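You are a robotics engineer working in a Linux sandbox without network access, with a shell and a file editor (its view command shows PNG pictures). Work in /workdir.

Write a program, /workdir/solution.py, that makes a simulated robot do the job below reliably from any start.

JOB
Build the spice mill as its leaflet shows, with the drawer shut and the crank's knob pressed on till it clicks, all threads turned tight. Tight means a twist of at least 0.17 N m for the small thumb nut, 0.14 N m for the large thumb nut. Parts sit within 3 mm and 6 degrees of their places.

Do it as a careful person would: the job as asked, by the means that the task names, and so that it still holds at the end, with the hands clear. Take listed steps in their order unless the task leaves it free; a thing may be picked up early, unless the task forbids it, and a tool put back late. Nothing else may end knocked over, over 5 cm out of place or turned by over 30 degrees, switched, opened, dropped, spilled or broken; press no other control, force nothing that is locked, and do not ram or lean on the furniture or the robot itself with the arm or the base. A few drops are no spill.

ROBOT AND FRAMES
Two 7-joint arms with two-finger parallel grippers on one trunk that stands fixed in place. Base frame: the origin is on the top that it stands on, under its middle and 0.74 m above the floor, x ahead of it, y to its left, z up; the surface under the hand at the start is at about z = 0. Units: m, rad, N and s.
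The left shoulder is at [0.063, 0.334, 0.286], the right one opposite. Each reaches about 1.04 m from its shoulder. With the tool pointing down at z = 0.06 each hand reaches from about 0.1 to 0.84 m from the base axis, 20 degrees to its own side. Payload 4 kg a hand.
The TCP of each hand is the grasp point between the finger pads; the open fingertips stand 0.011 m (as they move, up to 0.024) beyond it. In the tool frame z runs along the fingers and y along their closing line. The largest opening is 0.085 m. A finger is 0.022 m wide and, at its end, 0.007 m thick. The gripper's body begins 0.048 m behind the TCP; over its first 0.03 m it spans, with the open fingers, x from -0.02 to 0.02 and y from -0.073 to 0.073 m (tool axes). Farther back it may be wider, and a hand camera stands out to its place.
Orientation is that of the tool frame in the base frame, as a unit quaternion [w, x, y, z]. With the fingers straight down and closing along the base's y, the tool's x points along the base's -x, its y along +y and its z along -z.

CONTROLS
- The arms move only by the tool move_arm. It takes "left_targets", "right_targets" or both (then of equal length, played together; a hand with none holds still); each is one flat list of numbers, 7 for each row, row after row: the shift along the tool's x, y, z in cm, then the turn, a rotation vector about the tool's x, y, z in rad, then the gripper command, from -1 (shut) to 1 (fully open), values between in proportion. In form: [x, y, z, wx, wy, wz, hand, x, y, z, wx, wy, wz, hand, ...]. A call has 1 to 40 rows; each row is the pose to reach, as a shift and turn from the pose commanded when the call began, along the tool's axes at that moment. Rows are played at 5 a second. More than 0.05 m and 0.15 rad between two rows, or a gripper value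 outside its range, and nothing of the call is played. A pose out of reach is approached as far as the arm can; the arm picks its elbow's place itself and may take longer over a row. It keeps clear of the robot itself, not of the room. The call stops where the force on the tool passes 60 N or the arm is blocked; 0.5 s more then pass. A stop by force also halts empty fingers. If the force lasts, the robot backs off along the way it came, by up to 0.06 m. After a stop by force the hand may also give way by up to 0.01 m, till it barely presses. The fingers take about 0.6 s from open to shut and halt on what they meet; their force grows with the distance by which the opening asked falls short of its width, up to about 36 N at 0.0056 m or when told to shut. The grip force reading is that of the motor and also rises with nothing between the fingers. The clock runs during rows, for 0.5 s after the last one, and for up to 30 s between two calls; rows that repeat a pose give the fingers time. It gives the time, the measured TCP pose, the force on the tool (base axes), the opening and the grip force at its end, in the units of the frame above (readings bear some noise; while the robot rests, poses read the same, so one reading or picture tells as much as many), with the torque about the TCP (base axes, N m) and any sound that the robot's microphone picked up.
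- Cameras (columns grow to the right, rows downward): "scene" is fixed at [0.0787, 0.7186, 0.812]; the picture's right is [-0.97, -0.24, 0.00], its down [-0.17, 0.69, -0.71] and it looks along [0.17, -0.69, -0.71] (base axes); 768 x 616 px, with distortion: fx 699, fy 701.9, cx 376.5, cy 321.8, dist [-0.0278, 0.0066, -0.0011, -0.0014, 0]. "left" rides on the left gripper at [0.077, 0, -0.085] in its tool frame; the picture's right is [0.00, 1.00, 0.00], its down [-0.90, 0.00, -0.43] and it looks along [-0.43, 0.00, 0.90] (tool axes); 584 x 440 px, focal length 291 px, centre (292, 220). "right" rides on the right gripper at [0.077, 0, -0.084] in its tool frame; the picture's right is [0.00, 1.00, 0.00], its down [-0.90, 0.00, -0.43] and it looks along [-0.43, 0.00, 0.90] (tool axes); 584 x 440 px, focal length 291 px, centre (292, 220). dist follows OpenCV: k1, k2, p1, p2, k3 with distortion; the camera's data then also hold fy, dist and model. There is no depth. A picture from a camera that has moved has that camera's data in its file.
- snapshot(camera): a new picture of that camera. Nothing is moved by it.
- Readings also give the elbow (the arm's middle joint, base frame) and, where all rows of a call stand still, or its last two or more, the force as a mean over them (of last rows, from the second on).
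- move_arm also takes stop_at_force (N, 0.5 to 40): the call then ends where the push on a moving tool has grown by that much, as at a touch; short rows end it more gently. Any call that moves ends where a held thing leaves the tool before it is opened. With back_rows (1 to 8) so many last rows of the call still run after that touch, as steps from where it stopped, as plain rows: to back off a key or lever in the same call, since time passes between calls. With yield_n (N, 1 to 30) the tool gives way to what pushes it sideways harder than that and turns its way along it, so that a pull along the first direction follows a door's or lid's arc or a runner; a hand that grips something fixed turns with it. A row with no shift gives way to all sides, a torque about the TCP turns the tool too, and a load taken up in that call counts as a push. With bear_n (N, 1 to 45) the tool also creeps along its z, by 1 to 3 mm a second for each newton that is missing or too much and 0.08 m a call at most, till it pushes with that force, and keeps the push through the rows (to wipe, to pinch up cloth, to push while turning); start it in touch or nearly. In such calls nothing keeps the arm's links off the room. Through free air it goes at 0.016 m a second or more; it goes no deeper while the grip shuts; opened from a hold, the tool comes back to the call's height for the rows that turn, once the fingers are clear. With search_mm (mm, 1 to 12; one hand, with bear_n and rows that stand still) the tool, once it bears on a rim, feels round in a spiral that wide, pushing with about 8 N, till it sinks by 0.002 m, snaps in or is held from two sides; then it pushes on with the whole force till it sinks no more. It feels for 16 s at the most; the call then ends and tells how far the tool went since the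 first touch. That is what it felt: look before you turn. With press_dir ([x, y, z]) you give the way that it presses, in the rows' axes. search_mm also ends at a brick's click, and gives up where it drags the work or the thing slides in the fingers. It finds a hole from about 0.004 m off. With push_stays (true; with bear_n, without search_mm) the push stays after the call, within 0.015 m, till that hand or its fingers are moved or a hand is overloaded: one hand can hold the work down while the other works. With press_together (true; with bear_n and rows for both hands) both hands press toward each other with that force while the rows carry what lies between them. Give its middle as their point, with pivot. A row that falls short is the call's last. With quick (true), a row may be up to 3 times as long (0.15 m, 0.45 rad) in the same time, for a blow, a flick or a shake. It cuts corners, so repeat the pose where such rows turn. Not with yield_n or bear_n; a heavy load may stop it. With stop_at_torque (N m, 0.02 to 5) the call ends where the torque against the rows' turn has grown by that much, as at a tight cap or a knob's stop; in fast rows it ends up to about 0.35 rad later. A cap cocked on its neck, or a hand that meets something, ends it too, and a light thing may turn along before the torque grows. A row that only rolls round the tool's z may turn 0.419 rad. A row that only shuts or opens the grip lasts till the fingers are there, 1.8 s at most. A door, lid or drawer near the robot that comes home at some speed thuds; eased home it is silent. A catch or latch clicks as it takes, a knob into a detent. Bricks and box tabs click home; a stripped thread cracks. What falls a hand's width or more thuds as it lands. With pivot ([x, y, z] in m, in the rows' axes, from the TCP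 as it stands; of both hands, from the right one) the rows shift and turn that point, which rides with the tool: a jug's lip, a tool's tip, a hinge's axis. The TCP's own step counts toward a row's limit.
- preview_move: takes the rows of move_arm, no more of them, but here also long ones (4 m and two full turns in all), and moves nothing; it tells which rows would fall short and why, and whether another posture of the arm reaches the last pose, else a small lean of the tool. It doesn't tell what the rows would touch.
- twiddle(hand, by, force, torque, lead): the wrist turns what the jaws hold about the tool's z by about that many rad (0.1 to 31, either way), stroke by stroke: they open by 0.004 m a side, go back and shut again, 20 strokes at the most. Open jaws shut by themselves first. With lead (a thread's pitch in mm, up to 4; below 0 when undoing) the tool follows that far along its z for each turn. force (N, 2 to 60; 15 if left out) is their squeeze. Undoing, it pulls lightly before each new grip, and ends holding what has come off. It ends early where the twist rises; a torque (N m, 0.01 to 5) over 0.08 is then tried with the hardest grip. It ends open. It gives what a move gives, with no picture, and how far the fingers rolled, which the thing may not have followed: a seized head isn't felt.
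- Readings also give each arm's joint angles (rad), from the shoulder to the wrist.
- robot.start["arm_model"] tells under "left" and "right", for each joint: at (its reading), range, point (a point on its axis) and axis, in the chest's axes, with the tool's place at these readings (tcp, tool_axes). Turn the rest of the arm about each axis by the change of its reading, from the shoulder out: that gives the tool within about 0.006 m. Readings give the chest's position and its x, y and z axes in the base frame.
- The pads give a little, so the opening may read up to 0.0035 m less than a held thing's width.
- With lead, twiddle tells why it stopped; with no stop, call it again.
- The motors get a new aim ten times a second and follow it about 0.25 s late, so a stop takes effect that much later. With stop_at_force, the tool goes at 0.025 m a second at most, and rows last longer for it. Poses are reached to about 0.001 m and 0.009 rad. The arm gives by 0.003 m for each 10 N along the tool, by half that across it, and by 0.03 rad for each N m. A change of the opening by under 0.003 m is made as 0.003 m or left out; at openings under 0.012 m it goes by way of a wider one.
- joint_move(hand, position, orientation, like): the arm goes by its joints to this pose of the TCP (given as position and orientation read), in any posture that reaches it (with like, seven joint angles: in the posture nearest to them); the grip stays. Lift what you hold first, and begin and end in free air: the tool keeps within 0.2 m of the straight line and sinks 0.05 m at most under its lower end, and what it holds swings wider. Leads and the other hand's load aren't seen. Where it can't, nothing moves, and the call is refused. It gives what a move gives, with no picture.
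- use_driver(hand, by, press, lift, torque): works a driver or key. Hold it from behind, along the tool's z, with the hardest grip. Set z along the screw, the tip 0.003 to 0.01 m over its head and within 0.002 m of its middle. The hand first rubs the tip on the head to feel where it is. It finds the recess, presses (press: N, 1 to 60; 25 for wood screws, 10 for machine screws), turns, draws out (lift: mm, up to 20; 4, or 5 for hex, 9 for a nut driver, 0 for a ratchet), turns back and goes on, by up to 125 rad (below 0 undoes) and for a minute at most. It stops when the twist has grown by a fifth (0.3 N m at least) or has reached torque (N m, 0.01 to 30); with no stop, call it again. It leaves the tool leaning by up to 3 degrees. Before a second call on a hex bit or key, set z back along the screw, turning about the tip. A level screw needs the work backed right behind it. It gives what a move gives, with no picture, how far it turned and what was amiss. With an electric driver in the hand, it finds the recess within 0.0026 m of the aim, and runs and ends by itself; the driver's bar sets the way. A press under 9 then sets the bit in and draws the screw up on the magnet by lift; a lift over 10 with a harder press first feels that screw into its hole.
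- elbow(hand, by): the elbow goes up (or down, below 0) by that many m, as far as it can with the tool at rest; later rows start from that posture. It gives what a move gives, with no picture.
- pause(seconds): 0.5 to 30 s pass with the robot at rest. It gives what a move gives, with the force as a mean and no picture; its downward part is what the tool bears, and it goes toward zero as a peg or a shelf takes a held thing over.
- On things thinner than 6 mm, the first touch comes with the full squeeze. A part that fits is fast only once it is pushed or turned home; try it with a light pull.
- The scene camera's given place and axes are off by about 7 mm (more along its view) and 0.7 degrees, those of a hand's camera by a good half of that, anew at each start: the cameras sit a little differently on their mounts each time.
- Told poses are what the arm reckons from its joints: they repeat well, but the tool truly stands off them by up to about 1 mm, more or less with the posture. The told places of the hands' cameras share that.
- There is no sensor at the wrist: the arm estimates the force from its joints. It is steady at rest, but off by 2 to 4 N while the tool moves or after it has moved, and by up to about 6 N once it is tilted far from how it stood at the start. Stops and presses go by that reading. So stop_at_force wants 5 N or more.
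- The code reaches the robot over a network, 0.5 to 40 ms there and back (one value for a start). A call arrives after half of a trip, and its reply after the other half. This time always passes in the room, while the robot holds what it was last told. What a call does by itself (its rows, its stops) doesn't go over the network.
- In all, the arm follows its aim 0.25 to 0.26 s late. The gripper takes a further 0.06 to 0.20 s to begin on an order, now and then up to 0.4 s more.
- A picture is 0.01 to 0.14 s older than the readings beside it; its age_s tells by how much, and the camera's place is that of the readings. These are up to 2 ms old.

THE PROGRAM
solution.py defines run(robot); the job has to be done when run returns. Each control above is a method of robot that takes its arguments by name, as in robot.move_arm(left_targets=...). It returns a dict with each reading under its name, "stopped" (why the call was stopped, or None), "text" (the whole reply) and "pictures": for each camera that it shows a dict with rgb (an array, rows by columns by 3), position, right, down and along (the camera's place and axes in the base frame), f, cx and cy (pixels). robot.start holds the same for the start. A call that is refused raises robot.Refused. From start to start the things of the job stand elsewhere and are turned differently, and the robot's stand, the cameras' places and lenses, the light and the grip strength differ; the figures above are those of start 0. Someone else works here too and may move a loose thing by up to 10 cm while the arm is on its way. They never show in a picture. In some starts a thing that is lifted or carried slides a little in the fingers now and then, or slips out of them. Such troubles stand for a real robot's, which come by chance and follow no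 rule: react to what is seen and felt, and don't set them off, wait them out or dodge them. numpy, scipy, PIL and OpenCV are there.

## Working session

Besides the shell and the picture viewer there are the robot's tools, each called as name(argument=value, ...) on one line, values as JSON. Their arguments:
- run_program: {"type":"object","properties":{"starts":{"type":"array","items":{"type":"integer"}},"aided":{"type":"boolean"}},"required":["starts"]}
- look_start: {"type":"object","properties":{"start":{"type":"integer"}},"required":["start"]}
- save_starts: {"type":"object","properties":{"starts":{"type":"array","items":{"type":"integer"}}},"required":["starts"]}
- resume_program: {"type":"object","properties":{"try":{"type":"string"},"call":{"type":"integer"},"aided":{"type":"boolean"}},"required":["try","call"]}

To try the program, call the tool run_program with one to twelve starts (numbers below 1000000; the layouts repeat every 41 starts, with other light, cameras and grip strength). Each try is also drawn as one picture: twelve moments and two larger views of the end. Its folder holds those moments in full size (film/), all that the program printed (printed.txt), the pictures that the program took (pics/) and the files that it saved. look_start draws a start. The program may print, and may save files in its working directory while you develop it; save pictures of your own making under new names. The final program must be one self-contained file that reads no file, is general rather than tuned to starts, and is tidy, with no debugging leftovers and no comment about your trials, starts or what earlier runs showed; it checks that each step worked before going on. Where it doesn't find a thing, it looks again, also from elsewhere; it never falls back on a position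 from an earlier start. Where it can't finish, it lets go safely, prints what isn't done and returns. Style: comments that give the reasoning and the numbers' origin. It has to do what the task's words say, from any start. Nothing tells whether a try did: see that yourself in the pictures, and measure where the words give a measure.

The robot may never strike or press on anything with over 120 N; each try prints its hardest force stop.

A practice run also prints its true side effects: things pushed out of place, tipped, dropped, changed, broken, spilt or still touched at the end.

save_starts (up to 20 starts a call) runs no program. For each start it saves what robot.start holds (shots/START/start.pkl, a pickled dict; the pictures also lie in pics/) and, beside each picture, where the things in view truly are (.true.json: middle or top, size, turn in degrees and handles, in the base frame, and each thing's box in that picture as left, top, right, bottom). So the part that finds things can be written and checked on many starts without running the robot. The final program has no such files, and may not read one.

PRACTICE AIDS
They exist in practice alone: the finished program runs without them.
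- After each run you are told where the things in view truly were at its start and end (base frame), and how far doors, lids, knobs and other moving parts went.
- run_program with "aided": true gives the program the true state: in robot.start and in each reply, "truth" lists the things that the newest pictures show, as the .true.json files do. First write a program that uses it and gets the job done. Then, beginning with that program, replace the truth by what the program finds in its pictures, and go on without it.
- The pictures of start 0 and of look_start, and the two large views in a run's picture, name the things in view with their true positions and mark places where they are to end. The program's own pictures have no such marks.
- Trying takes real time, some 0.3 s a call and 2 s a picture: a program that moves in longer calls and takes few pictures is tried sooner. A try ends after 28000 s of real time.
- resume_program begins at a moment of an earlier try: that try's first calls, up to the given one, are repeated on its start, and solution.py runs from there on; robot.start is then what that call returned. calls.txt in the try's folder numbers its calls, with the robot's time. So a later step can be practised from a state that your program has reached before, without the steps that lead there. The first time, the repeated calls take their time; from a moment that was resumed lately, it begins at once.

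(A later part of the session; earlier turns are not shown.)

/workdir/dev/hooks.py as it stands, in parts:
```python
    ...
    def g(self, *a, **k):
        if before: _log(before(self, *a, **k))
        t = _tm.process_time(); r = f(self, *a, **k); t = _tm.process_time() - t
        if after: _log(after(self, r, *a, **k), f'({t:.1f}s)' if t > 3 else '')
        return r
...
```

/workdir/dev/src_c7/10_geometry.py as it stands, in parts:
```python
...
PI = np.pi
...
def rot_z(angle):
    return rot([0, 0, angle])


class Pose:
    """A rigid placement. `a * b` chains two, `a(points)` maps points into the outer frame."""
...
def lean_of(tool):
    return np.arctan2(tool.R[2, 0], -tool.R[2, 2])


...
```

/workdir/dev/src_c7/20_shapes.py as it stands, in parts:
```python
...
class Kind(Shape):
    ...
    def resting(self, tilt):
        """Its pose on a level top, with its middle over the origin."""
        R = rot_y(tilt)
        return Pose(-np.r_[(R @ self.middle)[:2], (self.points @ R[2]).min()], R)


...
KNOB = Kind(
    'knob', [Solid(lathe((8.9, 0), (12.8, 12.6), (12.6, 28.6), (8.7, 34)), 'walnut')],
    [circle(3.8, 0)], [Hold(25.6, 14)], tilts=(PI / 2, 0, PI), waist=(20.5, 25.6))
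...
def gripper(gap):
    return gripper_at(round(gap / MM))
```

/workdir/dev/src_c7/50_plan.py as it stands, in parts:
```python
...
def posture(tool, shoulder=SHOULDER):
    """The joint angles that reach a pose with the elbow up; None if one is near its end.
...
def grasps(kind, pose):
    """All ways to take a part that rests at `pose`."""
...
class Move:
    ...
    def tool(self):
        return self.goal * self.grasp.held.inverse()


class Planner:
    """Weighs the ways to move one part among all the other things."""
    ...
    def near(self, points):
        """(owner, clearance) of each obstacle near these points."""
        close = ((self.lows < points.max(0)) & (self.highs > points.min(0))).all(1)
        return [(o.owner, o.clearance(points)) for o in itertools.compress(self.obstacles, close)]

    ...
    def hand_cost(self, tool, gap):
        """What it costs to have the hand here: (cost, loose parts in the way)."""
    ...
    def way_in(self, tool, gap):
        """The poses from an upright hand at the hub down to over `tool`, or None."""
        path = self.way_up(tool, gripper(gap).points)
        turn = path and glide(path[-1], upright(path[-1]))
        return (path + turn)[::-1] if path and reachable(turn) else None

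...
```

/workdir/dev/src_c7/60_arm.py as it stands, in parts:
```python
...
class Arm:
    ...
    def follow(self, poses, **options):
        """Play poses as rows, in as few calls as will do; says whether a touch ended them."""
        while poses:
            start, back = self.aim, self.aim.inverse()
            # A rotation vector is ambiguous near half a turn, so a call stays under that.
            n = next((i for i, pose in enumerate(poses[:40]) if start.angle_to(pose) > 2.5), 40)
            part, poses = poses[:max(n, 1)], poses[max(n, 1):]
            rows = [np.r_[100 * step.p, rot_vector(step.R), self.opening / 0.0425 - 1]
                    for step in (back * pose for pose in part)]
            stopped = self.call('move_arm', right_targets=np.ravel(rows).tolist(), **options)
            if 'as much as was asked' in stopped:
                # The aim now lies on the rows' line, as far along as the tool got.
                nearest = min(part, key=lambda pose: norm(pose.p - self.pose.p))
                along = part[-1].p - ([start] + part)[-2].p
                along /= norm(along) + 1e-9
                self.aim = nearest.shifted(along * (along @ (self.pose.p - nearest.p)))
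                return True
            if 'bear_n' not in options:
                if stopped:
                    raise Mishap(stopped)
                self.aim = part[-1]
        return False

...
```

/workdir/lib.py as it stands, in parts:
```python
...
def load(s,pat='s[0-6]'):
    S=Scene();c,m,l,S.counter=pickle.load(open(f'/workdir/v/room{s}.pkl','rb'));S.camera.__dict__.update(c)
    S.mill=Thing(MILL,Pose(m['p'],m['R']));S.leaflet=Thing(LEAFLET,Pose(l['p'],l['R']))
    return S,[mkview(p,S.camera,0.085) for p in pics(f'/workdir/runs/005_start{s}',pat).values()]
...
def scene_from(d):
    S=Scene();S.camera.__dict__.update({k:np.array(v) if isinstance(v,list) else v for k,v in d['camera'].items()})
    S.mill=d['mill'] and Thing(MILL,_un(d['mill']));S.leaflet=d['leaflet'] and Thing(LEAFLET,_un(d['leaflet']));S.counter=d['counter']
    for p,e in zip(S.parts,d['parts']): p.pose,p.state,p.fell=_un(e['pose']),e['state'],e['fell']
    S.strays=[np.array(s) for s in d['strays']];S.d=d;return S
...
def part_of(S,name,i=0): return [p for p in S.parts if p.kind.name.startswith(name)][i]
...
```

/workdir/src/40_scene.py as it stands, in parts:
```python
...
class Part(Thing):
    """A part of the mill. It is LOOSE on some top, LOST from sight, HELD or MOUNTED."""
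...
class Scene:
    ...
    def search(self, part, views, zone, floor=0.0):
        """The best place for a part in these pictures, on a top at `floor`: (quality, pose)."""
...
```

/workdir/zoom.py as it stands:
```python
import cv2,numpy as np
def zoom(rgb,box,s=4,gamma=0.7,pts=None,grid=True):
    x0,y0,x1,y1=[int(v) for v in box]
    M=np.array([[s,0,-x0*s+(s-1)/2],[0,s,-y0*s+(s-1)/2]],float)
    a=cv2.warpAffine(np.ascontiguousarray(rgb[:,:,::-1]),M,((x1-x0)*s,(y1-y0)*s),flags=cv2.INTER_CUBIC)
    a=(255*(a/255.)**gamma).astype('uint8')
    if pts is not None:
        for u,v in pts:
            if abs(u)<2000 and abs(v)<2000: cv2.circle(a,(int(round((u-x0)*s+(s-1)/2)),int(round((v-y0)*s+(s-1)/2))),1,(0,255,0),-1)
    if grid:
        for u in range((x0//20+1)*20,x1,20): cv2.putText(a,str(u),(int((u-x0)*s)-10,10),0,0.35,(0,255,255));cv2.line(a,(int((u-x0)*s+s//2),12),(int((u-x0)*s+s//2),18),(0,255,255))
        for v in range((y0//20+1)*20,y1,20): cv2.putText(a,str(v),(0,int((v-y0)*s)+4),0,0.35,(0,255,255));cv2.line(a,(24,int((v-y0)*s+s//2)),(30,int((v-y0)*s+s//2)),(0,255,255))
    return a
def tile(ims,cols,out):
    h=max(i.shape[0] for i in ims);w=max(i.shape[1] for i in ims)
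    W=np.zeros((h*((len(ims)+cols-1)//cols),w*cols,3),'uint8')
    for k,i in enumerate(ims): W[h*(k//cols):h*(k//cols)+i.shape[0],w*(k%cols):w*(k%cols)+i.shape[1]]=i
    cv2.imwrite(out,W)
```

```bash
cd /workdir; ./LL 027_start2 '==== 0 place' '==== 0 secure' 190 | head -120
```

```text
==== 0 place drawer call 24 t 45
  25 t76.3  [280.1,185.0,290.3] yaw -3.142 lean 0.002 n5 err [0.1,0.0,0.3] 0.003 F[-1.7,0.6,-1.9] g85.3  
MOVE lid ASIDE cost 0.30 hold 34.0 from [228.8,-14.5,36.8] yaw 2.094 lean 0.250 to [444.3,-335.3,36.8] yaw 1.571 lean 0.250
  26 t80.3 joint_move  [280.3,-14.9,290.1] yaw 2.097 lean -0.005 F[-0.5,0.2,-1.8] g85.3  
  27 t82.8  [227.6,-15.8,96.1] yaw 2.089 lean 0.254 n10 err [-1.2,-1.3,-0.7] 0.007 F[-0.2,0.6,-0.7] g46.4  
  28 PIC
refit lid q 0.79 moved [1.1,-0.9,0.0] 0.036 
  29 t83.8  [230.2,-14.4,97.4] yaw 2.099 lean 0.253 n2 err [0.3,1.0,0.6] 0.005 F[0.2,-0.1,-1.3] g46.4  
  30 t87.3 S10 [230.5,-15.1,37.5] yaw 2.099 lean 0.255 n15 err [0.6,0.3,0.7] 0.007 F[-0.2,-0.9,0.0] g46.1  
  31 t88.2  [230.4,-15.1,37.7] yaw 2.098 lean 0.249 n1 err [0.5,0.3,0.9] 0.005 F[0.1,-0.3,-0.5] g33.1  
  32 t89.1  [230.5,-14.1,57.8] yaw 2.098 lean 0.249 n2 err [0.6,1.3,1.0] 0.005 F[-0.5,0.4,-1.3] g33.1  
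  33 t93.4  [443.3,-336.9,236.5] yaw 1.567 lean 0.254 n19 err [-1.0,-1.6,-0.3] 0.006 F[0.6,0.2,-1.2] g33.1  
  34 t95.1  [444.3,-334.1,68.1] yaw 1.573 lean 0.244 n6 err [-0.1,1.2,0.4] 0.006 F[0.2,-0.2,-0.6] g33.1  
  35 t97.4 S8 [444.8,-334.2,37.9] yaw 1.573 lean 0.244 n9 err [0.4,1.1,0.2] 0.006 F[-0.6,1.1,0.4] g33.1  
let_go [101.0,-278.4,0.2] yaw -0.484 up [0.001,-0.005,1.0]
  36 t98.3  [444.8,-334.1,37.8] yaw 1.573 lean 0.247 n1 err [0.4,1.2,0.1] 0.003 F[-0.3,1.1,0.2] g46.4  
  37 t99.2  [444.5,-334.0,58.1] yaw 1.573 lean 0.244 n2 err [0.1,1.3,0.4] 0.006 F[-0.4,0.7,-1.3] g46.4  
  38 t100.1  [444.9,-335.4,87.7] yaw 1.581 lean 0.254 n2 err [0.5,-0.1,-0.0] 0.008 F[1.1,1.2,-1.1] g46.4  
  39 PIC
refit lid q 0.78 moved [0.1,1.7,0.0] 0.009 
  40 t102.5  [444.6,-318.5,289.9] yaw 1.578 lean -0.000 n9 err [-0.3,-0.6,-0.1] 0.006 F[0.5,1.0,-1.3] g46.4  
MOVE drawer seat cost 0.77 hold 55.4 from [224.6,188.8,37.8] yaw -2.636 lean 0.000 to [218.3,-57.3,53.8] yaw -0.003 lean 0.000
  41 t105.9 joint_move  [279.5,185.7,289.7] yaw -2.634 lean 0.002 F[-0.9,1.1,-0.1] g46.4  
  42 t108.2  [224.6,187.3,97.6] yaw -2.636 lean -0.004 n9 err [-0.0,-1.5,-0.2] 0.004 F[0.3,1.0,-2.6] g67.6  
  43 PIC
refit drawer q 0.77 moved [0.7,0.5,0.0] 0.004 
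  44 t109.2  [225.5,189.6,97.8] yaw -2.644 lean 0.004 n2 err [0.1,0.4,-0.0] 0.006 F[-0.1,0.3,-1.5] g67.6  
  45 t112.7 S10 [226.0,189.9,38.4] yaw -2.644 lean 0.004 n15 err [0.6,0.7,0.6] 0.006 F[-0.9,-0.4,-2.0] g67.6  
  46 t114.1  [226.0,189.8,38.5] yaw -2.644 lean 0.004 n1 err [0.6,0.6,0.7] 0.006 F[-1.0,-0.4,-1.7] g55.7  
  47 t115.0  [225.8,189.2,58.4] yaw -2.644 lean 0.004 n2 err [0.4,0.0,0.6] 0.006 F[-0.6,-0.1,-2.6] g55.7  
  48 t120.7  [281.5,-33.1,290.7] yaw -0.253 lean 0.002 n26 err [1.5,1.2,0.7] 0.002 F[-1.5,-0.7,-1.5] g55.7  
  49 t122.2  [219.3,-57.3,253.6] yaw 0.002 lean 0.004 n5 err [1.0,0.0,-0.2] 0.006 F[1.1,-0.4,-1.8] g55.7  
  50 t123.7  [217.4,-57.0,94.6] yaw -0.008 lean -0.000 n5 err [-0.2,0.3,0.1] 0.005 F[0.0,1.1,-1.5] g55.7  
  51 PIC
take_aim shift [0.0,0.0,0.0] slid [1.4,0.0,-1.4] turn [-0.002,-0.005,0.009] 
  52 t126.5 S10 [217.8,-56.9,55.1] yaw -0.008 lean -0.000 n11 err [0.6,0.3,-0.3] 0.009 F[0.1,-0.8,-2.1] g55.7  
  53 t130.5 S7 [234.2,-57.0,55.7] yaw -0.006 lean 0.006 n30 err [-40.0,0.4,0.3] 0.006 F[-1.9,-0.1,-2.3] g55.7  TOUCH 17 
  54 t131.6  [229.9,-58.6,55.5] yaw -0.018 lean 0.006 n3 err [-0.3,-0.0,0.1] 0.007 F[-0.2,0.4,-3.0] g55.7  
  55 t133.7 S7 [234.1,-58.9,55.4] yaw -0.018 lean 0.004 n21 err [-40.1,-0.2,-0.0] 0.008 F[-1.6,0.5,-1.5] g55.7  TOUCH 8 (
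  56 t134.8  [230.8,-55.8,56.2] yaw -0.008 lean 0.002 n3 err [0.6,0.2,0.8] 0.006 F[-0.3,-0.1,-1.9] g55.7  
  57 t136.9 S7 [234.2,-56.1,55.3] yaw -0.006 lean 0.006 n20 err [-40.0,-0.0,-0.1] 0.007 F[-1.8,2.0,-1.7] g55.7  TOUCH 8 (
  58 t138.0  [230.4,-59.3,55.8] yaw -0.018 lean -0.000 n3 err [0.2,0.6,0.4] 0.009 F[-0.9,1.4,-2.6] g55.7  
  59 t140.0 S7 [234.2,-59.2,55.2] yaw -0.018 lean 0.002 n20 err [-40.0,0.8,-0.2] 0.008 F[-1.8,-0.5,-1.7] g55.7  TOUCH 8 (
  60 t141.1  [230.7,-54.6,55.7] yaw -0.008 lean 0.004 n3 err [0.4,0.1,0.3] 0.005 F[-1.2,-0.4,-1.0] g55.7  
  61 t143.3 S7 [234.3,-54.8,56.0] yaw -0.008 lean 0.006 n20 err [-39.9,-0.0,0.6] 0.005 F[-3.4,0.8,-1.1] g55.7  TOUCH 9 (
  62 t144.4  [230.2,-56.5,58.1] yaw -0.016 lean 0.008 n3 err [-0.1,0.8,-0.3] 0.007 F[-1.9,0.5,-1.9] g55.7  
  63 t146.3 S7 [232.1,-57.2,58.1] yaw -0.012 lean 0.012 n21 err [-42.1,0.2,-0.3] 0.007 F[-1.8,0.4,-1.9] g55.7  TOUCH 7 (
  64 t147.4  [221.3,-58.5,58.4] yaw -0.012 lean -0.004 n3 err [0.1,0.2,-0.0] 0.010 F[-0.7,1.6,-1.3] g55.7  
  65 t150.7 S7 [232.3,-58.3,58.5] yaw -0.012 lean -0.002 n28 err [-41.9,0.6,0.1] 0.008 F[-1.2,0.2,-1.5] g55.7  TOUCH 14 
  66 t151.8  [228.1,-55.9,58.4] yaw -0.014 lean 0.006 n3 err [-0.5,-0.1,-0.0] 0.003 F[-0.2,0.9,-1.5] g55.7  
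  67 t154.2 S7 [232.3,-56.1,58.1] yaw -0.014 lean 0.006 n22 err [-41.9,-0.2,-0.3] 0.003 F[-1.9,0.7,-1.4] g55.7  TOUCH 9 (
  68 t155.2  [228.1,-56.9,53.5] yaw -0.006 lean 0.006 n3 err [-0.2,0.4,0.6] 0.005 F[-0.2,-0.3,-2.0] g55.7  
  69 t158.0 S7 [234.5,-57.2,53.2] yaw -0.004 lean 0.008 n22 err [-39.7,0.2,0.3] 0.008 F[-2.5,0.5,-2.0] g55.7  TOUCH 11 
  70 t158.9  [217.3,-57.0,56.0] yaw -0.006 lean 0.008 n2 err [0.1,0.2,0.6] 0.006 F[-1.2,0.2,-0.6] g55.7  
MISHAP Mishap: the drawer stays caught
  71 t164.6  [280.1,161.9,290.0] yaw -2.388 lean 0.001 n26 err [0.1,0.0,-0.0] 0.004 F[0.1,0.1,-0.8] g55.7  
  72 t166.1  [224.1,188.8,237.3] yaw -2.634 lean 0.006 n5 err [-0.5,0.0,-0.5] 0.006 F[-0.4,0.9,-0.8] g55.7  
  73 t167.8  [226.0,189.0,69.3] yaw -2.642 lean 0.001 n6 err [0.3,-0.3,-0.1] 0.004 F[-0.5,0.2,-2.2] g55.7  
  74 t170.1 S8 [225.9,188.3,39.7] yaw -2.642 lean 0.001 n9 err [0.2,-1.0,0.3] 0.004 F[-0.3,1.7,-2.0] g55.7  
let_go [-139.4,234.3,0.4] yaw -2.631 up [0.003,0.002,1.0]
  75 t171.0  [225.9,188.4,39.8] yaw -2.651 lean 0.001 n1 err [0.2,-0.9,0.4] 0.007 F[-0.7,1.4,-1.4] g67.9  
  76 t171.9  [225.5,188.5,59.7] yaw -2.651 lean 0.001 n2 err [-0.2,-0.8,0.3] 0.007 F[-0.1,0.7,-1.7] g67.9  
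  77 t172.8  [225.8,189.9,89.3] yaw -2.642 lean 0.004 n2 err [0.1,0.6,-0.1] 0.003 F[-1.1,0.9,-0.8] g67.9  
  78 PIC
refit drawer q 0.78 moved [0.6,-0.4,0.0] 0.008 
  79 t175.2  [279.9,184.8,290.3] yaw -2.642 lean 0.001 n9 err [-0.1,-0.2,0.3] 0.003 F[-1.3,0.5,0.1] g67.9  
MOVE drawer seat cost 1.65 hold 6.0 from [229.7,190.6,54.5] yaw 2.069 lean 0.000 to [213.3,-57.3,70.5] yaw -1.573 lean 0.000
  80 t180.5 joint_move  [279.6,185.0,290.1] yaw 2.071 lean 0.001 F[-0.3,1.2,-0.7] g67.9  
  81 t182.8  [229.5,190.0,114.3] yaw 2.071 lean -0.002 n9 err [-0.2,-0.6,-0.2] 0.005 F[0.1,0.7,0.0] g13.9  
  82 PIC
refit drawer q 0.82 moved [0.0,-0.4,0.0] 0.002 
  83 t183.7  [230.4,190.6,114.6] yaw 2.069 lean -0.002 n2 err [0.7,0.3,0.1] 0.005 F[-0.2,0.1,-0.6] g13.9  
  84 t187.2 S10 [229.9,190.5,54.5] yaw 2.071 lean -0.002 n15 err [0.2,0.2,-0.0] 0.004 F[-0.1,1.2,-0.2] g13.9  
  85 t188.3  [229.9,190.5,54.5] yaw 2.071 lean -0.002 n1 err [0.2,0.2,-0.0] 0.002 F[0.0,1.3,0.0] g6.1  
  86 t189.2  [229.7,190.2,75.3] yaw 2.071 lean -0.002 n2 err [0.0,-0.1,0.8] 0.002 F[0.0,1.9,-2.7] g6.1  
  87 t194.9  [277.8,-33.5,304.3] yaw -1.827 lean -0.001 n26 err [-2.2,0.7,-0.2] 0.003 F[0.0,1.4,-1.7] g6.1  
  88 t196.5  [212.1,-56.4,270.2] yaw -1.582 lean 0.000 n5 err [-1.2,0.9,-0.3] 0.009 F[0.0,0.6,-1.2] g6.1  
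  89 t198.0  [212.7,-58.1,110.3] yaw -1.572 lean -0.001 n5 err [-0.6,-0.7,-0.2] 0.001 F[-1.5,-0.2,-0.6] g6.1  
  90 PIC
take_aim shift [0.4,0.1,-0.3] slid [0.1,-0.1,-1.8] turn [0.006,0.001,0.003] 
  91 t200.8 S10 [213.7,-57.3,72.3] yaw -1.574 lean -0.010 n11 err [0.0,-0.6,0.3] 0.006 F[-0.5,-0.2,-2.4] g6.1  
  92 t204.6 S7 [228.0,-57.3,71.7] yaw -1.572 lean -0.008 n30 err [-42.7,-0.4,-0.3] 0.006 F[-2.2,0.8,-2.6] g6.1  TOUCH 16 
  93 t205.7  [217.7,-58.0,73.1] yaw -1.574 lean -0.003 n3 err [0.0,0.0,1.1] 0.004 F[-0.8,0.7,-2.0] g6.1  
  94 t209.1 S7 [228.3,-58.1,72.1] yaw -1.574 lean -0.003 n29 err [-42.4,0.1,0.1] 0.004 F[-3.0,1.0,-1.8] g6.1  TOUCH 15 
  95 t210.2  [218.1,-54.9,72.6] yaw -1.574 lean -0.007 n3 err [0.4,0.5,0.6] 0.006 F[-1.1,-0.1,-2.6] g6.1  
  96 t214.0 S7 [230.3,-55.9,71.8] yaw -1.574 lean -0.007 n28 err [-40.4,-0.3,-0.2] 0.006 F[-2.2,0.4,-1.5] g6.1  TOUCH 16 
  97 t215.1  [226.4,-58.6,72.3] yaw -1.576 lean -0.010 n3 err [0.4,0.7,0.3] 0.007 F[0.0,0.1,-1.1] g6.1  
  98 t216.8 S7 [228.2,-59.1,72.6] yaw -1.576 lean -0.008 n20 err [-42.5,0.4,0.6] 0.005 F[-0.9,-0.3,-1.3] g6.1  TOUCH 6 (
  99 t217.9  [217.5,-53.7,72.1] yaw -1.578 lean -0.003 n3 err [-0.2,0.4,0.1] 0.004 F[-0.4,0.0,-1.1] g6.1  
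  100 t222.0 S7 [230.6,-54.3,71.6] yaw -1.571 lean -0.004 n29 err [-40.1,-0.0,-0.4] 0.008 F[-0.8,1.6,-2.3] g6.1  TOUCH 18 
  101 t223.1  [226.3,-56.1,75.2] yaw -1.579 lean -0.006 n3 err [0.0,0.6,0.2] 0.006 F[0.4,1.6,-2.5] g6.1  
  102 t224.9 S7 [228.3,-56.8,74.8] yaw -1.576 lean -0.004 n21 err [-42.4,0.1,-0.2] 0.002 F[0.1,2.3,-1.9] g6.1  TOUCH 6 (
  103 t226.0  [218.1,-57.3,75.5] yaw -1.586 lean -0.004 n3 err [0.4,0.9,0.5] 0.011 F[-0.2,1.5,-2.1] g6.1  
  104 t229.4 S7 [228.1,-58.6,75.0] yaw -1.582 lean -0.003 n28 err [-42.6,-0.2,0.0] 0.007 F[-1.6,1.8,-1.4] g6.1  TOUCH 15 
  105 t230.6  [217.4,-54.5,75.4] yaw -1.576 lean -0.011 n3 err [-0.3,0.7,0.4] 0.007 F[-0.4,0.6,-3.3] g6.1  
  106 t234.0 S7 [228.0,-54.9,75.6] yaw -1.576 lean -0.010 n29 err [-42.7,0.5,0.6] 0.005 F[-2.6,1.8,-3.0] g6.1  TOUCH 15 
  107 t235.2  [218.0,-56.4,69.1] yaw -1.579 lean -0.004 n3 err [0.3,0.3,-0.4] 0.004 F[-1.1,2.1,-2.2] g6.1  
  108 t239.1 S7 [230.7,-57.1,69.2] yaw -1.569 lean -0.003 n28 err [-40.0,-0.2,-0.3] 0.010 F[0.3,0.1,-2.4] g6.1  TOUCH 17 
  109 t240.0  [213.3,-57.4,72.1] yaw -1.578 lean -0.007 n2 err [-0.4,-0.7,0.1] 0.004 F[0.0,0.4,-1.4] g6.1  
MISHAP Mishap: the drawer stays caught
  110 t245.7  [280.3,163.1,304.1] yaw 2.323 lean -0.004 n26 err [0.3,1.2,-0.4] 0.005 F[-0.1,0.1,-1.3] g6.1  
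  111 t247.2  [229.9,190.9,254.7] yaw 2.074 lean -0.001 n5 err [0.2,0.3,0.2] 0.005 F[-0.3,0.9,-1.2] g6.1  
  112 t249.1  [229.8,190.4,86.0] yaw 2.065 lean -0.009 n6 err [-0.3,0.2,-0.3] 0.008 F[-0.9,0.5,-0.9] g6.1  
  113 t251.3 S8 [229.5,190.7,55.9] yaw 2.067 lean -0.009 n9 err [-0.6,0.5,-0.4] 0.008 F[-1.6,0.4,-1.2] g6.1  
let_go [-140.0,235.5,-0.2] yaw -2.641 up [0.008,0.0,1.0]
  114 t252.8  [229.5,190.8,55.8] yaw 2.067 lean -0.009 n1 err [-0.6,0.6,-0.5] 0.005 F[-1.4,0.6,-0.5] g13.9  
  115 t253.7  [229.9,191.0,76.5] yaw 2.067 lean -0.009 n2 err [-0.2,0.8,0.2] 0.005 F[-0.3,1.3,-2.0] g13.9  
  116 t254.6  [230.0,189.5,105.6] yaw 2.067 lean -0.007 n2 err [-0.1,-0.7,-0.7] 0.002 F[-0.3,2.6,-1.7] g13.9  
  117 PIC
refit drawer q 0.81 moved [0.1,-0.1,0.0] 0.003 
  118 t257.0  [279.6,185.7,290.5] yaw 2.062 lean 0.002 n9 err [-0.4,0.7,0.5] 0.006 F[-0.9,0.6,-0.6] g13.9  
MOVE drawer seat cost 0.77 hold 55.4 from [225.4,188.1,37.8] yaw -2.647 lean 0.000 to [218.3,-57.3,53.8] yaw -0.003 lean 0.000
  119 t262.3 joint_move  [279.8,184.8,289.9] yaw -2.649 lean 0.000 F[-0.6,-0.1,-1.3] g13.9  
  120 t264.6  [225.5,187.8,97.5] yaw -2.644 lean -0.002 n9 err [0.1,-0.3,-0.3] 0.003 F[0.2,2.3,-1.6] g67.3  
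  121 PIC
refit drawer q 0.78 moved [0.1,0.3,0.0] 0.003 
  122 t265.6  [225.8,188.6,98.3] yaw -2.653 lean -0.002 n2 err [0.2,0.2,0.5] 0.003 F[-0.3,1.1,-1.4] g67.3  
  123 t269.1 S10 [225.7,189.1,38.4] yaw -2.653 lean 0.000 n15 err [0.1,0.7,0.6] 0.002 F[-0.3,0.0,-1.3] g67.3  
  124 t270.7  [225.7,189.0,38.4] yaw -2.653 lean 0.000 n1 err [0.1,0.6,0.6] 0.002 F[-0.4,0.1,-1.0] g55.7  
  125 t271.6  [225.5,188.1,58.0] yaw -2.653 lean 0.000 n2 err [-0.1,-0.3,0.2] 0.002 F[-1.3,0.6,-2.3] g55.7  
```

```bash
cd /workdir; cat > t38.py <<'E'
import re,glob,sys
for f in sorted(glob.glob('runs/02[0-9]_*/log.txt')):
    L=open(f).read().split('\n');on=False;g=None;out=[]
    my=None
    for i,l in enumerate(L):
        if l.startswith('calibrate'): my=[float(x) for x in re.search(r'\[(.*?)\]',l)[1].split(',')]
        if l.startswith('MOVE'): on=l.startswith('MOVE drawer seat');g=None;out+=[' | '+re.search('hold (\S+)',l)[1]+' l'+l.split()[-1]] if on else []
        if not on: continue
        m=re.search(r'\[(\S+), (\S+), (\S+)\] yaw (\S+) lean (\S+) n\d+ err \[(\S+), (\S+), (\S+)\].* g(\S+) q',l)
        if not m: continue
        x,y,z,yaw,lean,ex,ey,ez,gap=map(float,m.groups())
        if g is None and "'stop_at_force': 10" in l: g=z
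        if "'stop_at_force': 7" in l: out.append(f"{z-g:.1f}/{y-my[1] if my else y:.1f}"+(f'x{-ex:.0f}' if 'TOUCH' in l else 'OK'))
    if out: print(f[5:-8],' '.join(out))
E
python t38.py
```

```text
022_start16  | 6.0 l-0.450 15.3/5.9x41 15.9/4.8OK
022_start17  | 6.0 l-0.450 16.4/-6.9OK
022_start22  | 55.4 l0.000 17.1/1.5x40 17.7/-0.9OK
022_start7  | 6.0 l-0.650 15.4/-10.0x41 16.2/-12.1OK
027_start1  | 6.0 l-0.250 16.5/2.9x41 16.9/2.0x43 16.8/4.5x40 17.0/1.4x41 15.8/4.5x41 19.4/4.1x43 19.8/1.3x43 19.5/5.3x43 14.3/2.6x41  | 6.0 l0.450 19.7/4.1x42 18.8/3.5x42 19.3/5.2x41 19.5/1.2x42 18.8/6.5x42 22.4/4.2x42 22.6/2.8x42 21.6/5.3x42 17.0/3.4x39  | 6.0 l-0.250 16.0/3.5OK
027_start15  | 55.4 l0.000 16.1/0.5OK
027_start19  | 6.0 l0.000 18.8/-0.5x41 17.5/0.1OK
027_start2  | 55.4 l0.000 17.3/0.7x40 17.0/-1.2x40 16.9/1.6x40 16.8/-1.5x40 17.6/2.9x40 19.7/0.5x42 20.1/-0.6x42 19.7/1.6x42 14.8/0.5x40  | 6.0 l0.000 17.2/0.4x43 17.6/-0.4x42 17.3/1.8x40 18.1/-1.4x42 17.1/3.4x40 20.3/0.9x42 20.5/-0.9x43 21.1/2.8x43 14.7/0.6x40  | 55.4 l0.000 17.2/0.7x40 16.5/-0.1OK
027_start3  | 55.4 l0.000 16.1/0.9x41 17.0/-1.6x44 15.6/1.1x41 16.5/-2.6x42 16.6/2.5x42 19.1/0.3x44 19.5/-1.6x43 19.3/1.9x44 13.8/0.5x41  | 6.0 l-0.450 15.6/6.0OK
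027_start39  | 55.4 l0.000 16.3/0.6x41 16.5/-1.3x42 16.1/0.3x41 16.6/-2.2x41 16.7/1.7x41 19.4/0.1x44 19.9/-1.3x43 18.9/1.1x43 14.6/-0.4OK
027_start4  | 55.4 l0.000 17.2/0.3OK
027_start6  | 55.4 l0.000 16.7/0.2x41 16.5/-1.5x42 16.4/1.0x41 17.1/-1.8x41 16.4/2.5x41 19.9/-0.2x44 19.8/-1.2x44 19.6/1.4x43 13.8/0.1x41  | 6.0 l0.000 16.9/0.9OK/workdir/t38.py:7: SyntaxWarning: invalid escape sequence '\S'
  if l.startswith('MOVE'): on=l.startswith('MOVE drawer seat');g=None;out+=[' | '+re.search('hold (\S+)',l)[1]+' l'+l.split()[-1]] if on else []
```

```bash
cd /workdir; sed -n '/==== 7 place/,$p' runs/027_start15/log.txt | sed "s/ move_arm//; s/, /,/g" | cut -c1-210 | head -32; echo; ./LL 027_start1 '==== 12 place' 'take_aim' 190
```

```text
==== 7 place hopper call 184 t 448
MOVE hopper seat cost 1.12 hold 80.0 from [410.6,58.1,44.7] yaw -2.096 lean -0.650 to [398.3,-205.7,147.2] yaw -2.939 lean -0.650
  185 t451.8 joint_move {'hand': 'right','like': [0.51,0.24,0.0,1.63,-0.0,1.26,0.54]} [410.7,-136.0,290.3] yaw -2.096 lean 0.002 F[-0.6,-0.3,-1.2] g70.8 q[0.5,0.2,-0.1,1.6,0.0,1.3,0.5]  
  186 t455.5  [409.9,57.5,63.8] yaw -2.097 lean -0.654 n16 err [-0.7,-0.6,-0.9] 0.005 F[-0.7,1.2,0.3] g85.2 q[0.9,1.3,-0.0,0.6,0.1,1.9,0.2]  
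  187 PIC
refit hopper q 0.73 moved [-0.6,-1.0,0.0] 0.002 
  188 t456.6  [410.1,57.8,65.5] yaw -2.092 lean -0.649 n2 err [0.1,0.7,0.8] 0.002 F[-0.9,1.3,0.2] g85.2 q[0.9,1.3,-0.0,0.6,0.1,1.9,0.2]  
  189 t458.5 {'stop_at_force': 10} [410.2,57.8,45.2] yaw -2.090 lean -0.649 n7 err [0.2,0.7,0.5] 0.003 F[-1.3,0.9,-0.3] g85.2 q[0.9,1.3,-0.0,0.6,0.1,1.9,0.2]  
  190 t460.0  [410.2,57.9,45.3] yaw -2.090 lean -0.647 n1 err [0.2,0.8,0.6] 0.005 F[-1.1,0.8,-0.3] g78.3 q[0.9,1.3,-0.0,0.6,0.1,1.9,0.2]  
  191 t460.9  [410.2,57.9,65.5] yaw -2.090 lean -0.647 n2 err [0.2,0.8,0.8] 0.005 F[-0.6,1.7,-3.0] g78.3 q[0.9,1.3,-0.0,0.6,0.1,1.9,0.2]  
  192 t467.2  [404.3,-167.1,294.9] yaw 0.361 lean -0.649 n28 err [-0.7,0.4,0.2] 0.006 F[-1.2,1.9,-2.9] g78.3 q[0.9,-0.2,0.3,2.3,0.5,0.5,2.6]  
  193 t470.6  [399.8,-182.5,294.5] yaw 1.633 lean -0.645 n19 err [0.3,16.6,-0.2] 1.192 F[-0.4,0.0,-1.9] g78.3 q[2.7,-1.6,0.4,1.9,1.1,2.0,3.1]  
  194 t471.4  [398.2,-182.1,295.1] yaw 1.642 lean -0.645 n6 err [-0.1,23.6,0.4] 1.701 F[-0.9,-0.7,-1.3] g78.3 q[2.7,-1.6,0.4,1.9,1.1,2.1,3.1]  
  195 t472.1  [397.7,-181.7,295.5] yaw 1.642 lean -0.645 n15 err [-0.6,24.0,0.8] 1.701 F[-1.2,-0.9,-1.9] g78.3 q[2.7,-1.6,0.4,1.9,1.1,2.0,3.1]  
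MISHAP Mishap: the hand fell short
  196 t472.9  [397.8,-181.8,295.5] yaw 1.642 lean -0.645 n20 err [-9.9,-29.2,0.8] 2.443 F[-1.1,-0.9,-1.8] g78.3 q[2.7,-1.6,0.4,1.9,1.1,2.0,3.1]  
  197 t476.2  [359.1,-222.5,249.3] yaw 0.350 lean -0.645 n19 err [-51.5,-280.6,184.6] 2.445 F[-1.5,0.7,-2.6] g78.3 q[2.5,-1.1,0.6,2.5,1.2,1.7,1.4]  
  198 t477.2  [360.5,-217.8,247.5] yaw 0.311 lean -0.647 n20 err [-50.1,-275.9,182.8] 2.407 F[-1.2,0.4,-3.4] g78.3 q[2.7,-1.2,0.6,2.5,1.1,2.0,1.2]  
MISHAP Mishap: the hand fell short
  199 t480.1  [409.1,-154.9,294.3] yaw -0.673 lean -0.649 n31 err [-1.5,-213.0,229.6] 1.422 F[-0.7,1.2,-2.9] g78.3 q[3.1,-0.6,1.6,1.9,1.1,1.7,0.8]  
  200 t480.9  [410.2,-154.3,294.5] yaw -0.682 lean -0.648 n12 err [-0.4,-212.4,229.8] 1.414 F[-1.3,1.0,-2.9] g78.3 q[3.1,-0.6,1.6,1.9,1.1,1.7,0.8]  
MISHAP Mishap: the hand fell short
  201 t481.8  [408.0,-155.2,294.9] yaw -0.674 lean -0.648 n21 err [-2.6,-213.3,230.2] 1.422 F[-0.1,2.0,-2.5] g78.3 q[3.1,-0.6,1.6,1.9,1.1,1.7,0.8]  
  202 t482.5  [408.8,-154.4,295.1] yaw -0.680 lean -0.648 n12 err [-1.8,-212.5,230.4] 1.415 F[0.0,1.9,-2.9] g78.3 q[3.1,-0.6,1.6,1.9,1.1,1.7,0.8]  
MISHAP Mishap: the hand fell short
  203 t483.5  [409.0,-154.7,295.5] yaw -0.674 lean -0.646 n21 err [-1.6,-212.8,230.8] 1.421 F[-0.7,2.3,-2.9] g78.3 q[3.1,-0.6,1.6,1.9,1.1,1.7,0.8]  
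  204 t484.2  [409.1,-154.8,295.1] yaw -0.683 lean -0.647 n12 err [-1.5,-212.9,230.4] 1.413 F[-0.4,2.2,-3.3] g78.3 q[3.1,-0.6,1.6,1.9,1.1,1.7,0.8]  
MISHAP Mishap: the hand fell short
  205 t485.2  [409.4,-154.8,295.1] yaw -0.674 lean -0.646 n21 err [-1.2,-212.9,230.4] 1.421 F[0.4,1.7,-2.7] g78.3 q[3.1,-0.6,1.6,1.9,1.1,1.7,0.8]  
  206 t485.9  [408.9,-154.2,295.3] yaw -0.674 lean -0.646 n12 err [-1.7,-212.3,230.6] 1.421 F[0.8,1.8,-3.0] g78.3 q[3.1,-0.6,1.6,1.9,1.1,1.7,0.8]  
MISHAP Mishap: the hand fell short
  207 t486.8  [408.2,-155.2,295.7] yaw -0.673 lean -0.655 n21 err [-2.4,-213.3,231.0] 1.423 F[0.4,2.7,-2.8] g78.3 q[3.1,-0.6,1.7,1.9,1.1,1.7,0.8]  

==== 12 place lid call 358 t 1157
  359 t1159.0  [395.4,-29.0,289.8] yaw 2.850 lean 0.004 n6 err [0.2,-0.1,-0.2] 0.004 F[-1.5,0.1,0.5] g34.4  
MOVE lid seat cost 0.18 hold 34.0 from [287.9,-33.4,34.8] yaw -0.000 lean 0.000 to [394.5,-106.6,176.8] yaw 0.006 lean 0.000
  360 t1169.2 joint_move  [288.1,-33.1,289.8] yaw 0.002 lean -0.000 F[-0.9,-1.0,1.9] g34.4  
  361 t1171.5  [287.5,-33.9,94.8] yaw 0.002 lean -0.000 n9 err [-0.4,-0.5,0.0] 0.002 F[-2.2,-1.7,0.7] g46.4  
  362 PIC
refit lid q 0.82 moved [0.1,-0.7,0.0] 0.015 
  363 t1172.5  [288.5,-34.2,95.2] yaw 0.002 lean -0.002 n2 err [0.5,-0.1,0.4] 0.003 F[-2.0,-1.4,0.4] g46.4  
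  364 t1176.1 S10 [288.4,-33.7,34.4] yaw 0.002 lean -0.000 n15 err [0.4,0.4,-0.4] 0.002 F[-1.3,-1.2,0.1] g46.4  
  365 t1177.2  [288.4,-33.8,34.3] yaw -0.008 lean 0.000 n1 err [0.4,0.3,-0.5] 0.008 F[-2.2,-0.9,1.2] g0.0  
MISHAP Mishap: the jaws did not close on the part as they should
  366 t1178.5  [288.4,-34.0,35.2] yaw -0.008 lean -0.002 n1 err [0.4,0.1,0.4] 0.008 F[-2.2,-1.0,0.7] g46.4  
  367 t1180.9  [289.4,-33.8,289.6] yaw -0.008 lean -0.002 n9 err [1.0,0.2,-0.4] 0.002 F[-1.2,0.6,-0.3] g46.4  
MOVE lid seat cost 0.19 hold 34.0 from [288.0,-34.1,34.8] yaw -0.785 lean 0.000 to [394.5,-106.6,176.8] yaw -0.779 lean 0.000
  368 t1184.4 joint_move  [287.9,-34.7,290.1] yaw -0.786 lean 0.000 F[-1.4,0.5,0.0] g46.4  
  369 t1186.7  [288.9,-32.9,94.1] yaw -0.786 lean 0.003 n9 err [0.9,1.2,-0.7] 0.004 F[-0.7,0.0,0.2] g46.4  
  370 PIC
refit lid q 0.00 moved None None 
  371 t1188.9  [287.5,-32.9,290.6] yaw -0.786 lean -0.000 n8 err [-1.4,-0.0,0.6] 0.004 F[-2.0,0.6,1.5] g46.4  
HUNT lid [288.0,-34.1,0.0] yaw -0.007 up [0.0,0.0,1.0]
  372 t1190.0  [287.5,-32.9,290.5] yaw -0.786 lean -0.000 n1 err [-1.4,-0.0,0.5] 0.004 F[-2.1,0.6,1.4] g85.1  
  373 t1191.4 joint_move  [231.4,22.6,299.9] yaw -0.786 lean -0.002 F[-0.9,0.4,0.0] g85.1  
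  374 PIC
  375 t1192.1  [231.4,22.6,299.8] yaw -0.786 lean -0.000 n1 err [0.0,0.0,-0.1] 0.002 F[-0.8,0.4,-0.1] g85.1  
  376 t1196.7 joint_move  [344.2,22.2,299.8] yaw -2.356 lean -0.004 F[-2.7,-1.0,0.7] g85.1  
  377 PIC
search lid floor 0.000 q 0.74 [238.8,-54.7,0.0] yaw -0.018 up [0.0,0.0,1.0] 
MOVE lid seat cost 0.30 hold 34.0 from [237.6,-52.7,36.8] yaw 2.094 lean 0.250 to [393.3,-104.5,178.8] yaw 2.112 lean 0.250
  378 t1203.5 joint_move  [279.8,-52.7,289.8] yaw 2.097 lean 0.001 F[0.8,0.0,1.9] g85.1  
  379 t1206.0  [236.7,-53.5,96.5] yaw 2.092 lean 0.248 n10 err [-0.9,-0.8,-0.3] 0.005 F[-1.2,-1.5,0.6] g46.4  
  380 PIC
refit lid q 0.81 moved [0.3,-0.9,0.0] 0.0 
  381 t1207.0  [238.1,-52.6,97.8] yaw 2.092 lean 0.253 n2 err [0.3,0.9,1.0] 0.005 F[-1.8,-1.8,0.4] g46.4  
  382 t1210.5 S10 [238.5,-52.7,37.6] yaw 2.093 lean 0.253 n15 err [0.7,0.8,0.8] 0.004 F[-1.1,-1.6,2.1] g46.4  
  383 t1212.0  [238.6,-52.5,37.6] yaw 2.093 lean 0.253 n1 err [0.8,1.0,0.8] 0.004 F[-1.4,-1.9,2.2] g33.3  
  384 t1212.9  [238.7,-53.1,57.5] yaw 2.092 lean 0.253 n2 err [0.9,0.4,0.7] 0.005 F[-1.9,-0.9,0.6] g33.3  
  385 t1216.0  [393.7,-104.4,289.1] yaw 2.111 lean 0.248 n13 err [0.4,0.1,-0.9] 0.003 F[-2.2,-1.9,-0.5] g33.3  
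  386 t1216.9  [393.0,-103.8,252.8] yaw 2.111 lean 0.255 n2 err [0.1,0.3,0.5] 0.002 F[-1.0,-0.8,-1.0] g33.3  
  387 PIC
take_aim shift [0.4,-0.3,-0.1] slid [0.4,-0.7,-1.8] turn [0.002,0.005,0.001] 
```

```bash
cd /workdir; grep -E "^search knob|^MOVE|^MISHAP|^HUNT|^refit knob|along_seat knob" runs/027_start19/log.txt | grep -v "seat cost.*xx" | awk '/knob/' | cut -c1-175 | head -60
```

```text
search knob floor 0.000 q 0.79 [325.6, -225.0, 12.8] yaw 1.413 up [0.158, 0.988, 0.0] 
MISHAP Mishap: there is no way to take the knob
HUNT knob [325.6, -225.0, 12.8] yaw 1.413 up [0.158, 0.988, 0.0]
search knob floor 0.000 q 0.00 None 
search knob floor 0.000 q 0.00 None 
search knob floor 0.000 q 0.37 [51.5, -473.2, 12.8] yaw -3.024 up [-0.993, -0.118, 0.0] (4.1s)
search knob floor 0.066 q 0.27 [378.6, -44.9, 78.8] yaw -1.466 up [0.105, -0.994, 0.0] (5.1s)
search knob floor 0.111 q 0.19 [374.2, -35.7, 123.6] yaw -1.475 up [0.096, -0.995, 0.0] (4.3s)
search knob floor 0.152 q 0.13 [426.1, -64.3, 152.0] yaw -0.005 up [0.0, 0.0, 1.0] (3.1s)
along_seat knob q 0.00 off [0.0, 0.2, -1.4] yaw 0.000 
search knob floor 0.000 q 0.81 [325.5, -224.9, 12.8] yaw 1.412 up [0.158, 0.987, 0.0] (5.6s)
search knob floor 0.066 q 0.25 [390.2, -77.1, 78.8] yaw 1.517 up [0.054, 0.999, 0.0] (8.3s)
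search knob floor 0.111 q 0.16 [409.5, -74.1, 123.6] yaw 1.907 up [-0.33, 0.944, 0.0] (6.1s)
search knob floor 0.152 q 0.11 [423.0, -124.6, 164.8] yaw 1.520 up [0.051, 0.999, 0.0] (5.4s)
along_seat knob q 0.00 off [-0.1, 0.2, -1.4] yaw 0.000 
MISHAP Mishap: there is no way to take the knob
HUNT knob [325.5, -224.9, 12.8] yaw 1.412 up [0.158, 0.987, 0.0]
search knob floor 0.000 q 0.00 None 
search knob floor 0.066 q 0.50 [365.1, -18.4, 78.8] yaw -1.478 up [0.092, -0.996, 0.0] 
search knob floor 0.111 q 0.43 [374.6, -29.3, 123.6] yaw -1.474 up [0.097, -0.995, 0.0] 
search knob floor 0.152 q 0.22 [373.2, -150.3, 186.0] yaw -0.029 up [0.0, -0.0, -1.0] 
along_seat knob q 0.01 off [-0.3, -0.1, 0.2] yaw 0.000 
MISHAP Mishap: there is no way to take the knob
HUNT knob [365.1, -18.4, 78.8] yaw -1.478 up [0.092, -0.996, 0.0]
search knob floor 0.000 q 0.00 None 
search knob floor 0.066 q 0.42 [452.6, -190.4, 78.8] yaw 3.035 up [-0.994, 0.106, 0.0] 
search knob floor 0.111 q 0.39 [458.4, -178.9, 123.6] yaw 3.039 up [-0.995, 0.102, 0.0] 
search knob floor 0.152 q 0.35 [465.0, -168.4, 164.8] yaw 3.018 up [-0.992, 0.123, 0.0] 
along_seat knob q 0.00 off [-0.2, -0.1, -1.2] yaw -0.000 
MOVE knob ASIDE cost 1.55 hold 25.6 from [437.0, -188.8, 94.2] yaw 3.035 lean -0.450 to [316.1, 152.6, 28.2] yaw 3.035 lean -0.450
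refit knob q 0.17 moved [-7.6, 0.9, 0.0] 0.058 
HUNT knob [452.6, -190.4, 78.8] yaw 3.035 up [-0.994, 0.106, 0.0]
search knob floor 0.000 q 0.58 [335.7, -212.5, 0.0] yaw 0.020 up [0.0, 0.0, 1.0] 
search knob floor 0.066 q 0.50 [381.9, -209.4, 66.0] yaw 0.028 up [0.0, 0.0, 1.0] 
search knob floor 0.111 q 0.23 [431.8, -51.4, 123.6] yaw 1.650 up [-0.08, 0.997, 0.0] 
search knob floor 0.152 q 0.20 [431.4, -114.0, 152.0] yaw -0.014 up [0.0, 0.0, 1.0] 
along_seat knob q 0.01 off [-0.0, -0.1, 14.6] yaw 0.000 
MOVE knob seat cost 1.43 hold 25.6 from [335.7, -212.5, 38.0] yaw 1.047 lean 0.000 to [394.3, -192.3, 211.7] yaw 1.021 lean 0.000
refit knob q 0.53 moved [-8.4, 4.5, 0.0] 0.004 
HUNT knob [327.9, -208.3, 18.5] yaw 0.018 up [-0.003, 0.001, 1.0]
search knob floor 0.000 q 0.73 [319.7, -226.3, 12.8] yaw 1.071 up [0.479, 0.878, 0.0] 
search knob floor 0.066 q 0.37 [357.7, -84.8, 66.0] yaw -0.008 up [0.0, 0.0, 1.0] 
search knob floor 0.111 q 0.17 [424.7, -216.4, 123.6] yaw 1.260 up [0.306, 0.952, 0.0] 
search knob floor 0.152 q 0.21 [437.7, -228.1, 164.8] yaw 1.529 up [0.041, 0.999, 0.0] 
along_seat knob q 0.04 off [-0.4, 0.4, -1.9] yaw 0.000 
MISHAP Mishap: there is no way to take the knob
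HUNT knob [319.7, -226.3, 12.8] yaw 1.071 up [0.479, 0.878, 0.0]
search knob floor 0.000 q 0.00 None 
search knob floor 0.066 q 0.45 [365.2, -18.2, 78.8] yaw -1.502 up [0.069, -0.998, 0.0] 
search knob floor 0.111 q 0.40 [373.6, -22.8, 123.6] yaw -1.521 up [0.05, -0.999, 0.0] 
search knob floor 0.152 q 0.28 [380.6, -32.2, 164.8] yaw -1.503 up [0.068, -0.998, 0.0] 
along_seat knob q 0.01 off [-0.1, 0.0, 0.4] yaw 0.000 
MISHAP Mishap: there is no way to take the knob
HUNT knob [365.2, -18.2, 78.8] yaw -1.502 up [0.069, -0.998, 0.0]
search knob floor 0.000 q 0.00 None 
search knob floor 0.066 q 0.37 [405.0, -188.7, 78.8] yaw 0.086 up [0.996, 0.086, 0.0] 
search knob floor 0.111 q 0.38 [460.5, -176.5, 123.6] yaw 3.020 up [-0.993, 0.122, 0.0] 
search knob floor 0.152 q 0.24 [440.1, -160.7, 164.8] yaw 1.520 up [0.051, 0.999, 0.0] 
along_seat knob q 0.00 off [-0.0, 0.1, -1.8] yaw -0.000 
search knob floor 0.000 q 0.00 None 
```

View /workdir/runs/027_start19/film.png

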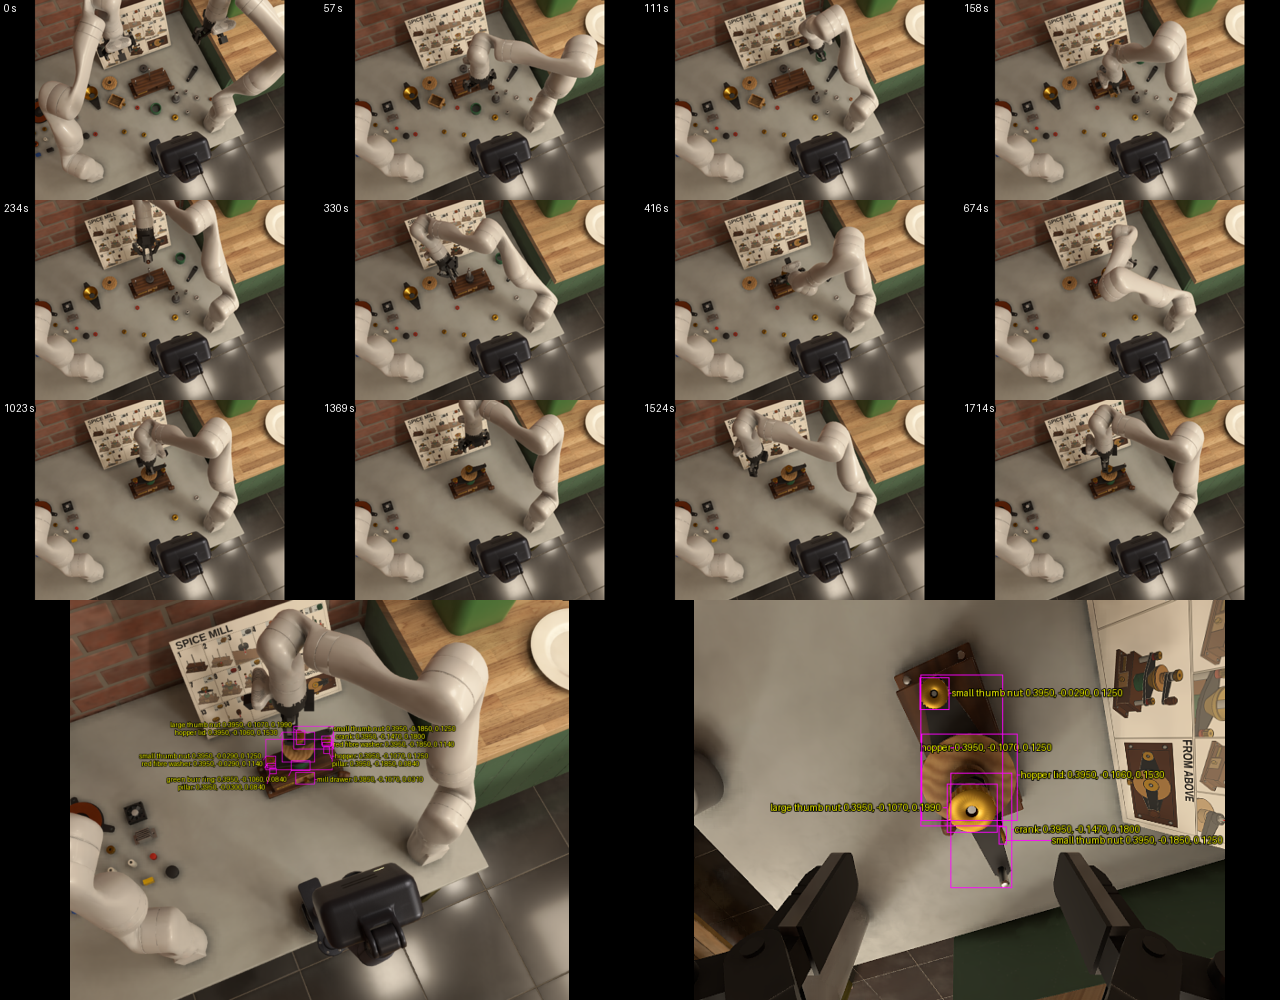

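```bash
cd /workdir; export OMP_NUM_THREADS=1 OPENBLAS_NUM_THREADS=1
cat > t37.py <<'E'
exec(open('lib.py').read())
import collections
f=sorted(glob.glob('runs/027_start19/c*.pkl'))[-1];S=scene_from(pickle.load(open(f,'rb')));print(f)
k=part_of(S,'knob');k.state=Part.LOOSE
for pose in (k.pose,Pose((.327,-.186,0),rot_z(np.radians(147)))*KNOB.resting(PI/2)):
  k.pose=pose;print(k.middle,k.pose.R[:,2])
  P=Planner(S,k)
  c=collections.Counter()
  for x in grasps(KNOB,k.pose):
    if posture(x.tool) is None: c['reach']+=1;continue
    h=P.hand_cost(x.tool,x.hold.opening)
    c['ok' if h[0]<np.inf else 'hit']+=1
    if h[0]<np.inf: print('ok',round(x.tool.yaw,2),round(lean_of(x.tool),2),x.hold.rough,h[0],P.way_in(x.tool,x.hold.opening) is not None)
    elif abs(lean_of(x.tool))<.3:
        hand=gripper(x.hold.opening);F=min(P.near(x.tool(hand.fingers)),key=lambda a:a[1],default=(0,1));B=min(P.near(x.tool(hand.body)),key=lambda a:a[1],default=(0,1))
        nm=lambda o:getattr(getattr(o,'shape',None),'name','mill' if o is S.mill else str(o))
        if min(F[1],B[1])>-.004: print(round(x.tool.yaw,2),round(lean_of(x.tool),2),round(x.hold.width*1e3),nm(F[0]),round(F[1]*1e3,1),nm(B[0]),round(B[1]*1e3,1))
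  print(c)
E
python t37.py
```

```text
runs/027_start19/c385.pkl
[ 0.328 -0.208  0.013] [0.158 0.988 0.   ]
1.41 -0.25 26 mill -2.8 mill -1.8
2.98 0.0 34 mill 1.7 mill -2.4
-1.73 0.25 26 mill -2.8 mill -1.8
-0.16 0.0 34 mill 0.8 mill -3.6
-0.16 0.0 34 mill 1.7 mill -2.4
0.89 0.0 33 mill -2.7 mill 2.4
Counter({'hit': 139, 'reach': 99})
[ 0.327 -0.186  0.013] [-0.839  0.545  0.   ]
ok 2.57 0.92 False 1.814636787233596 False
ok -0.58 -0.65 False 1.5086733092058986 True
ok -0.58 -0.8 False 1.5439362428573662 True
ok -0.58 -0.65 True 1.5099221410311832 True
ok -0.58 -0.8 True 1.4442993926685372 True
ok -0.58 -0.8 True 1.4442993926685372 True
-0.05 0.0 33 mill 5.5 hopper -2.6
-0.05 0.0 33 mill 5.8 small thumb nut 0.2
Counter({'hit': 145, 'reach': 87, 'ok': 6})
```

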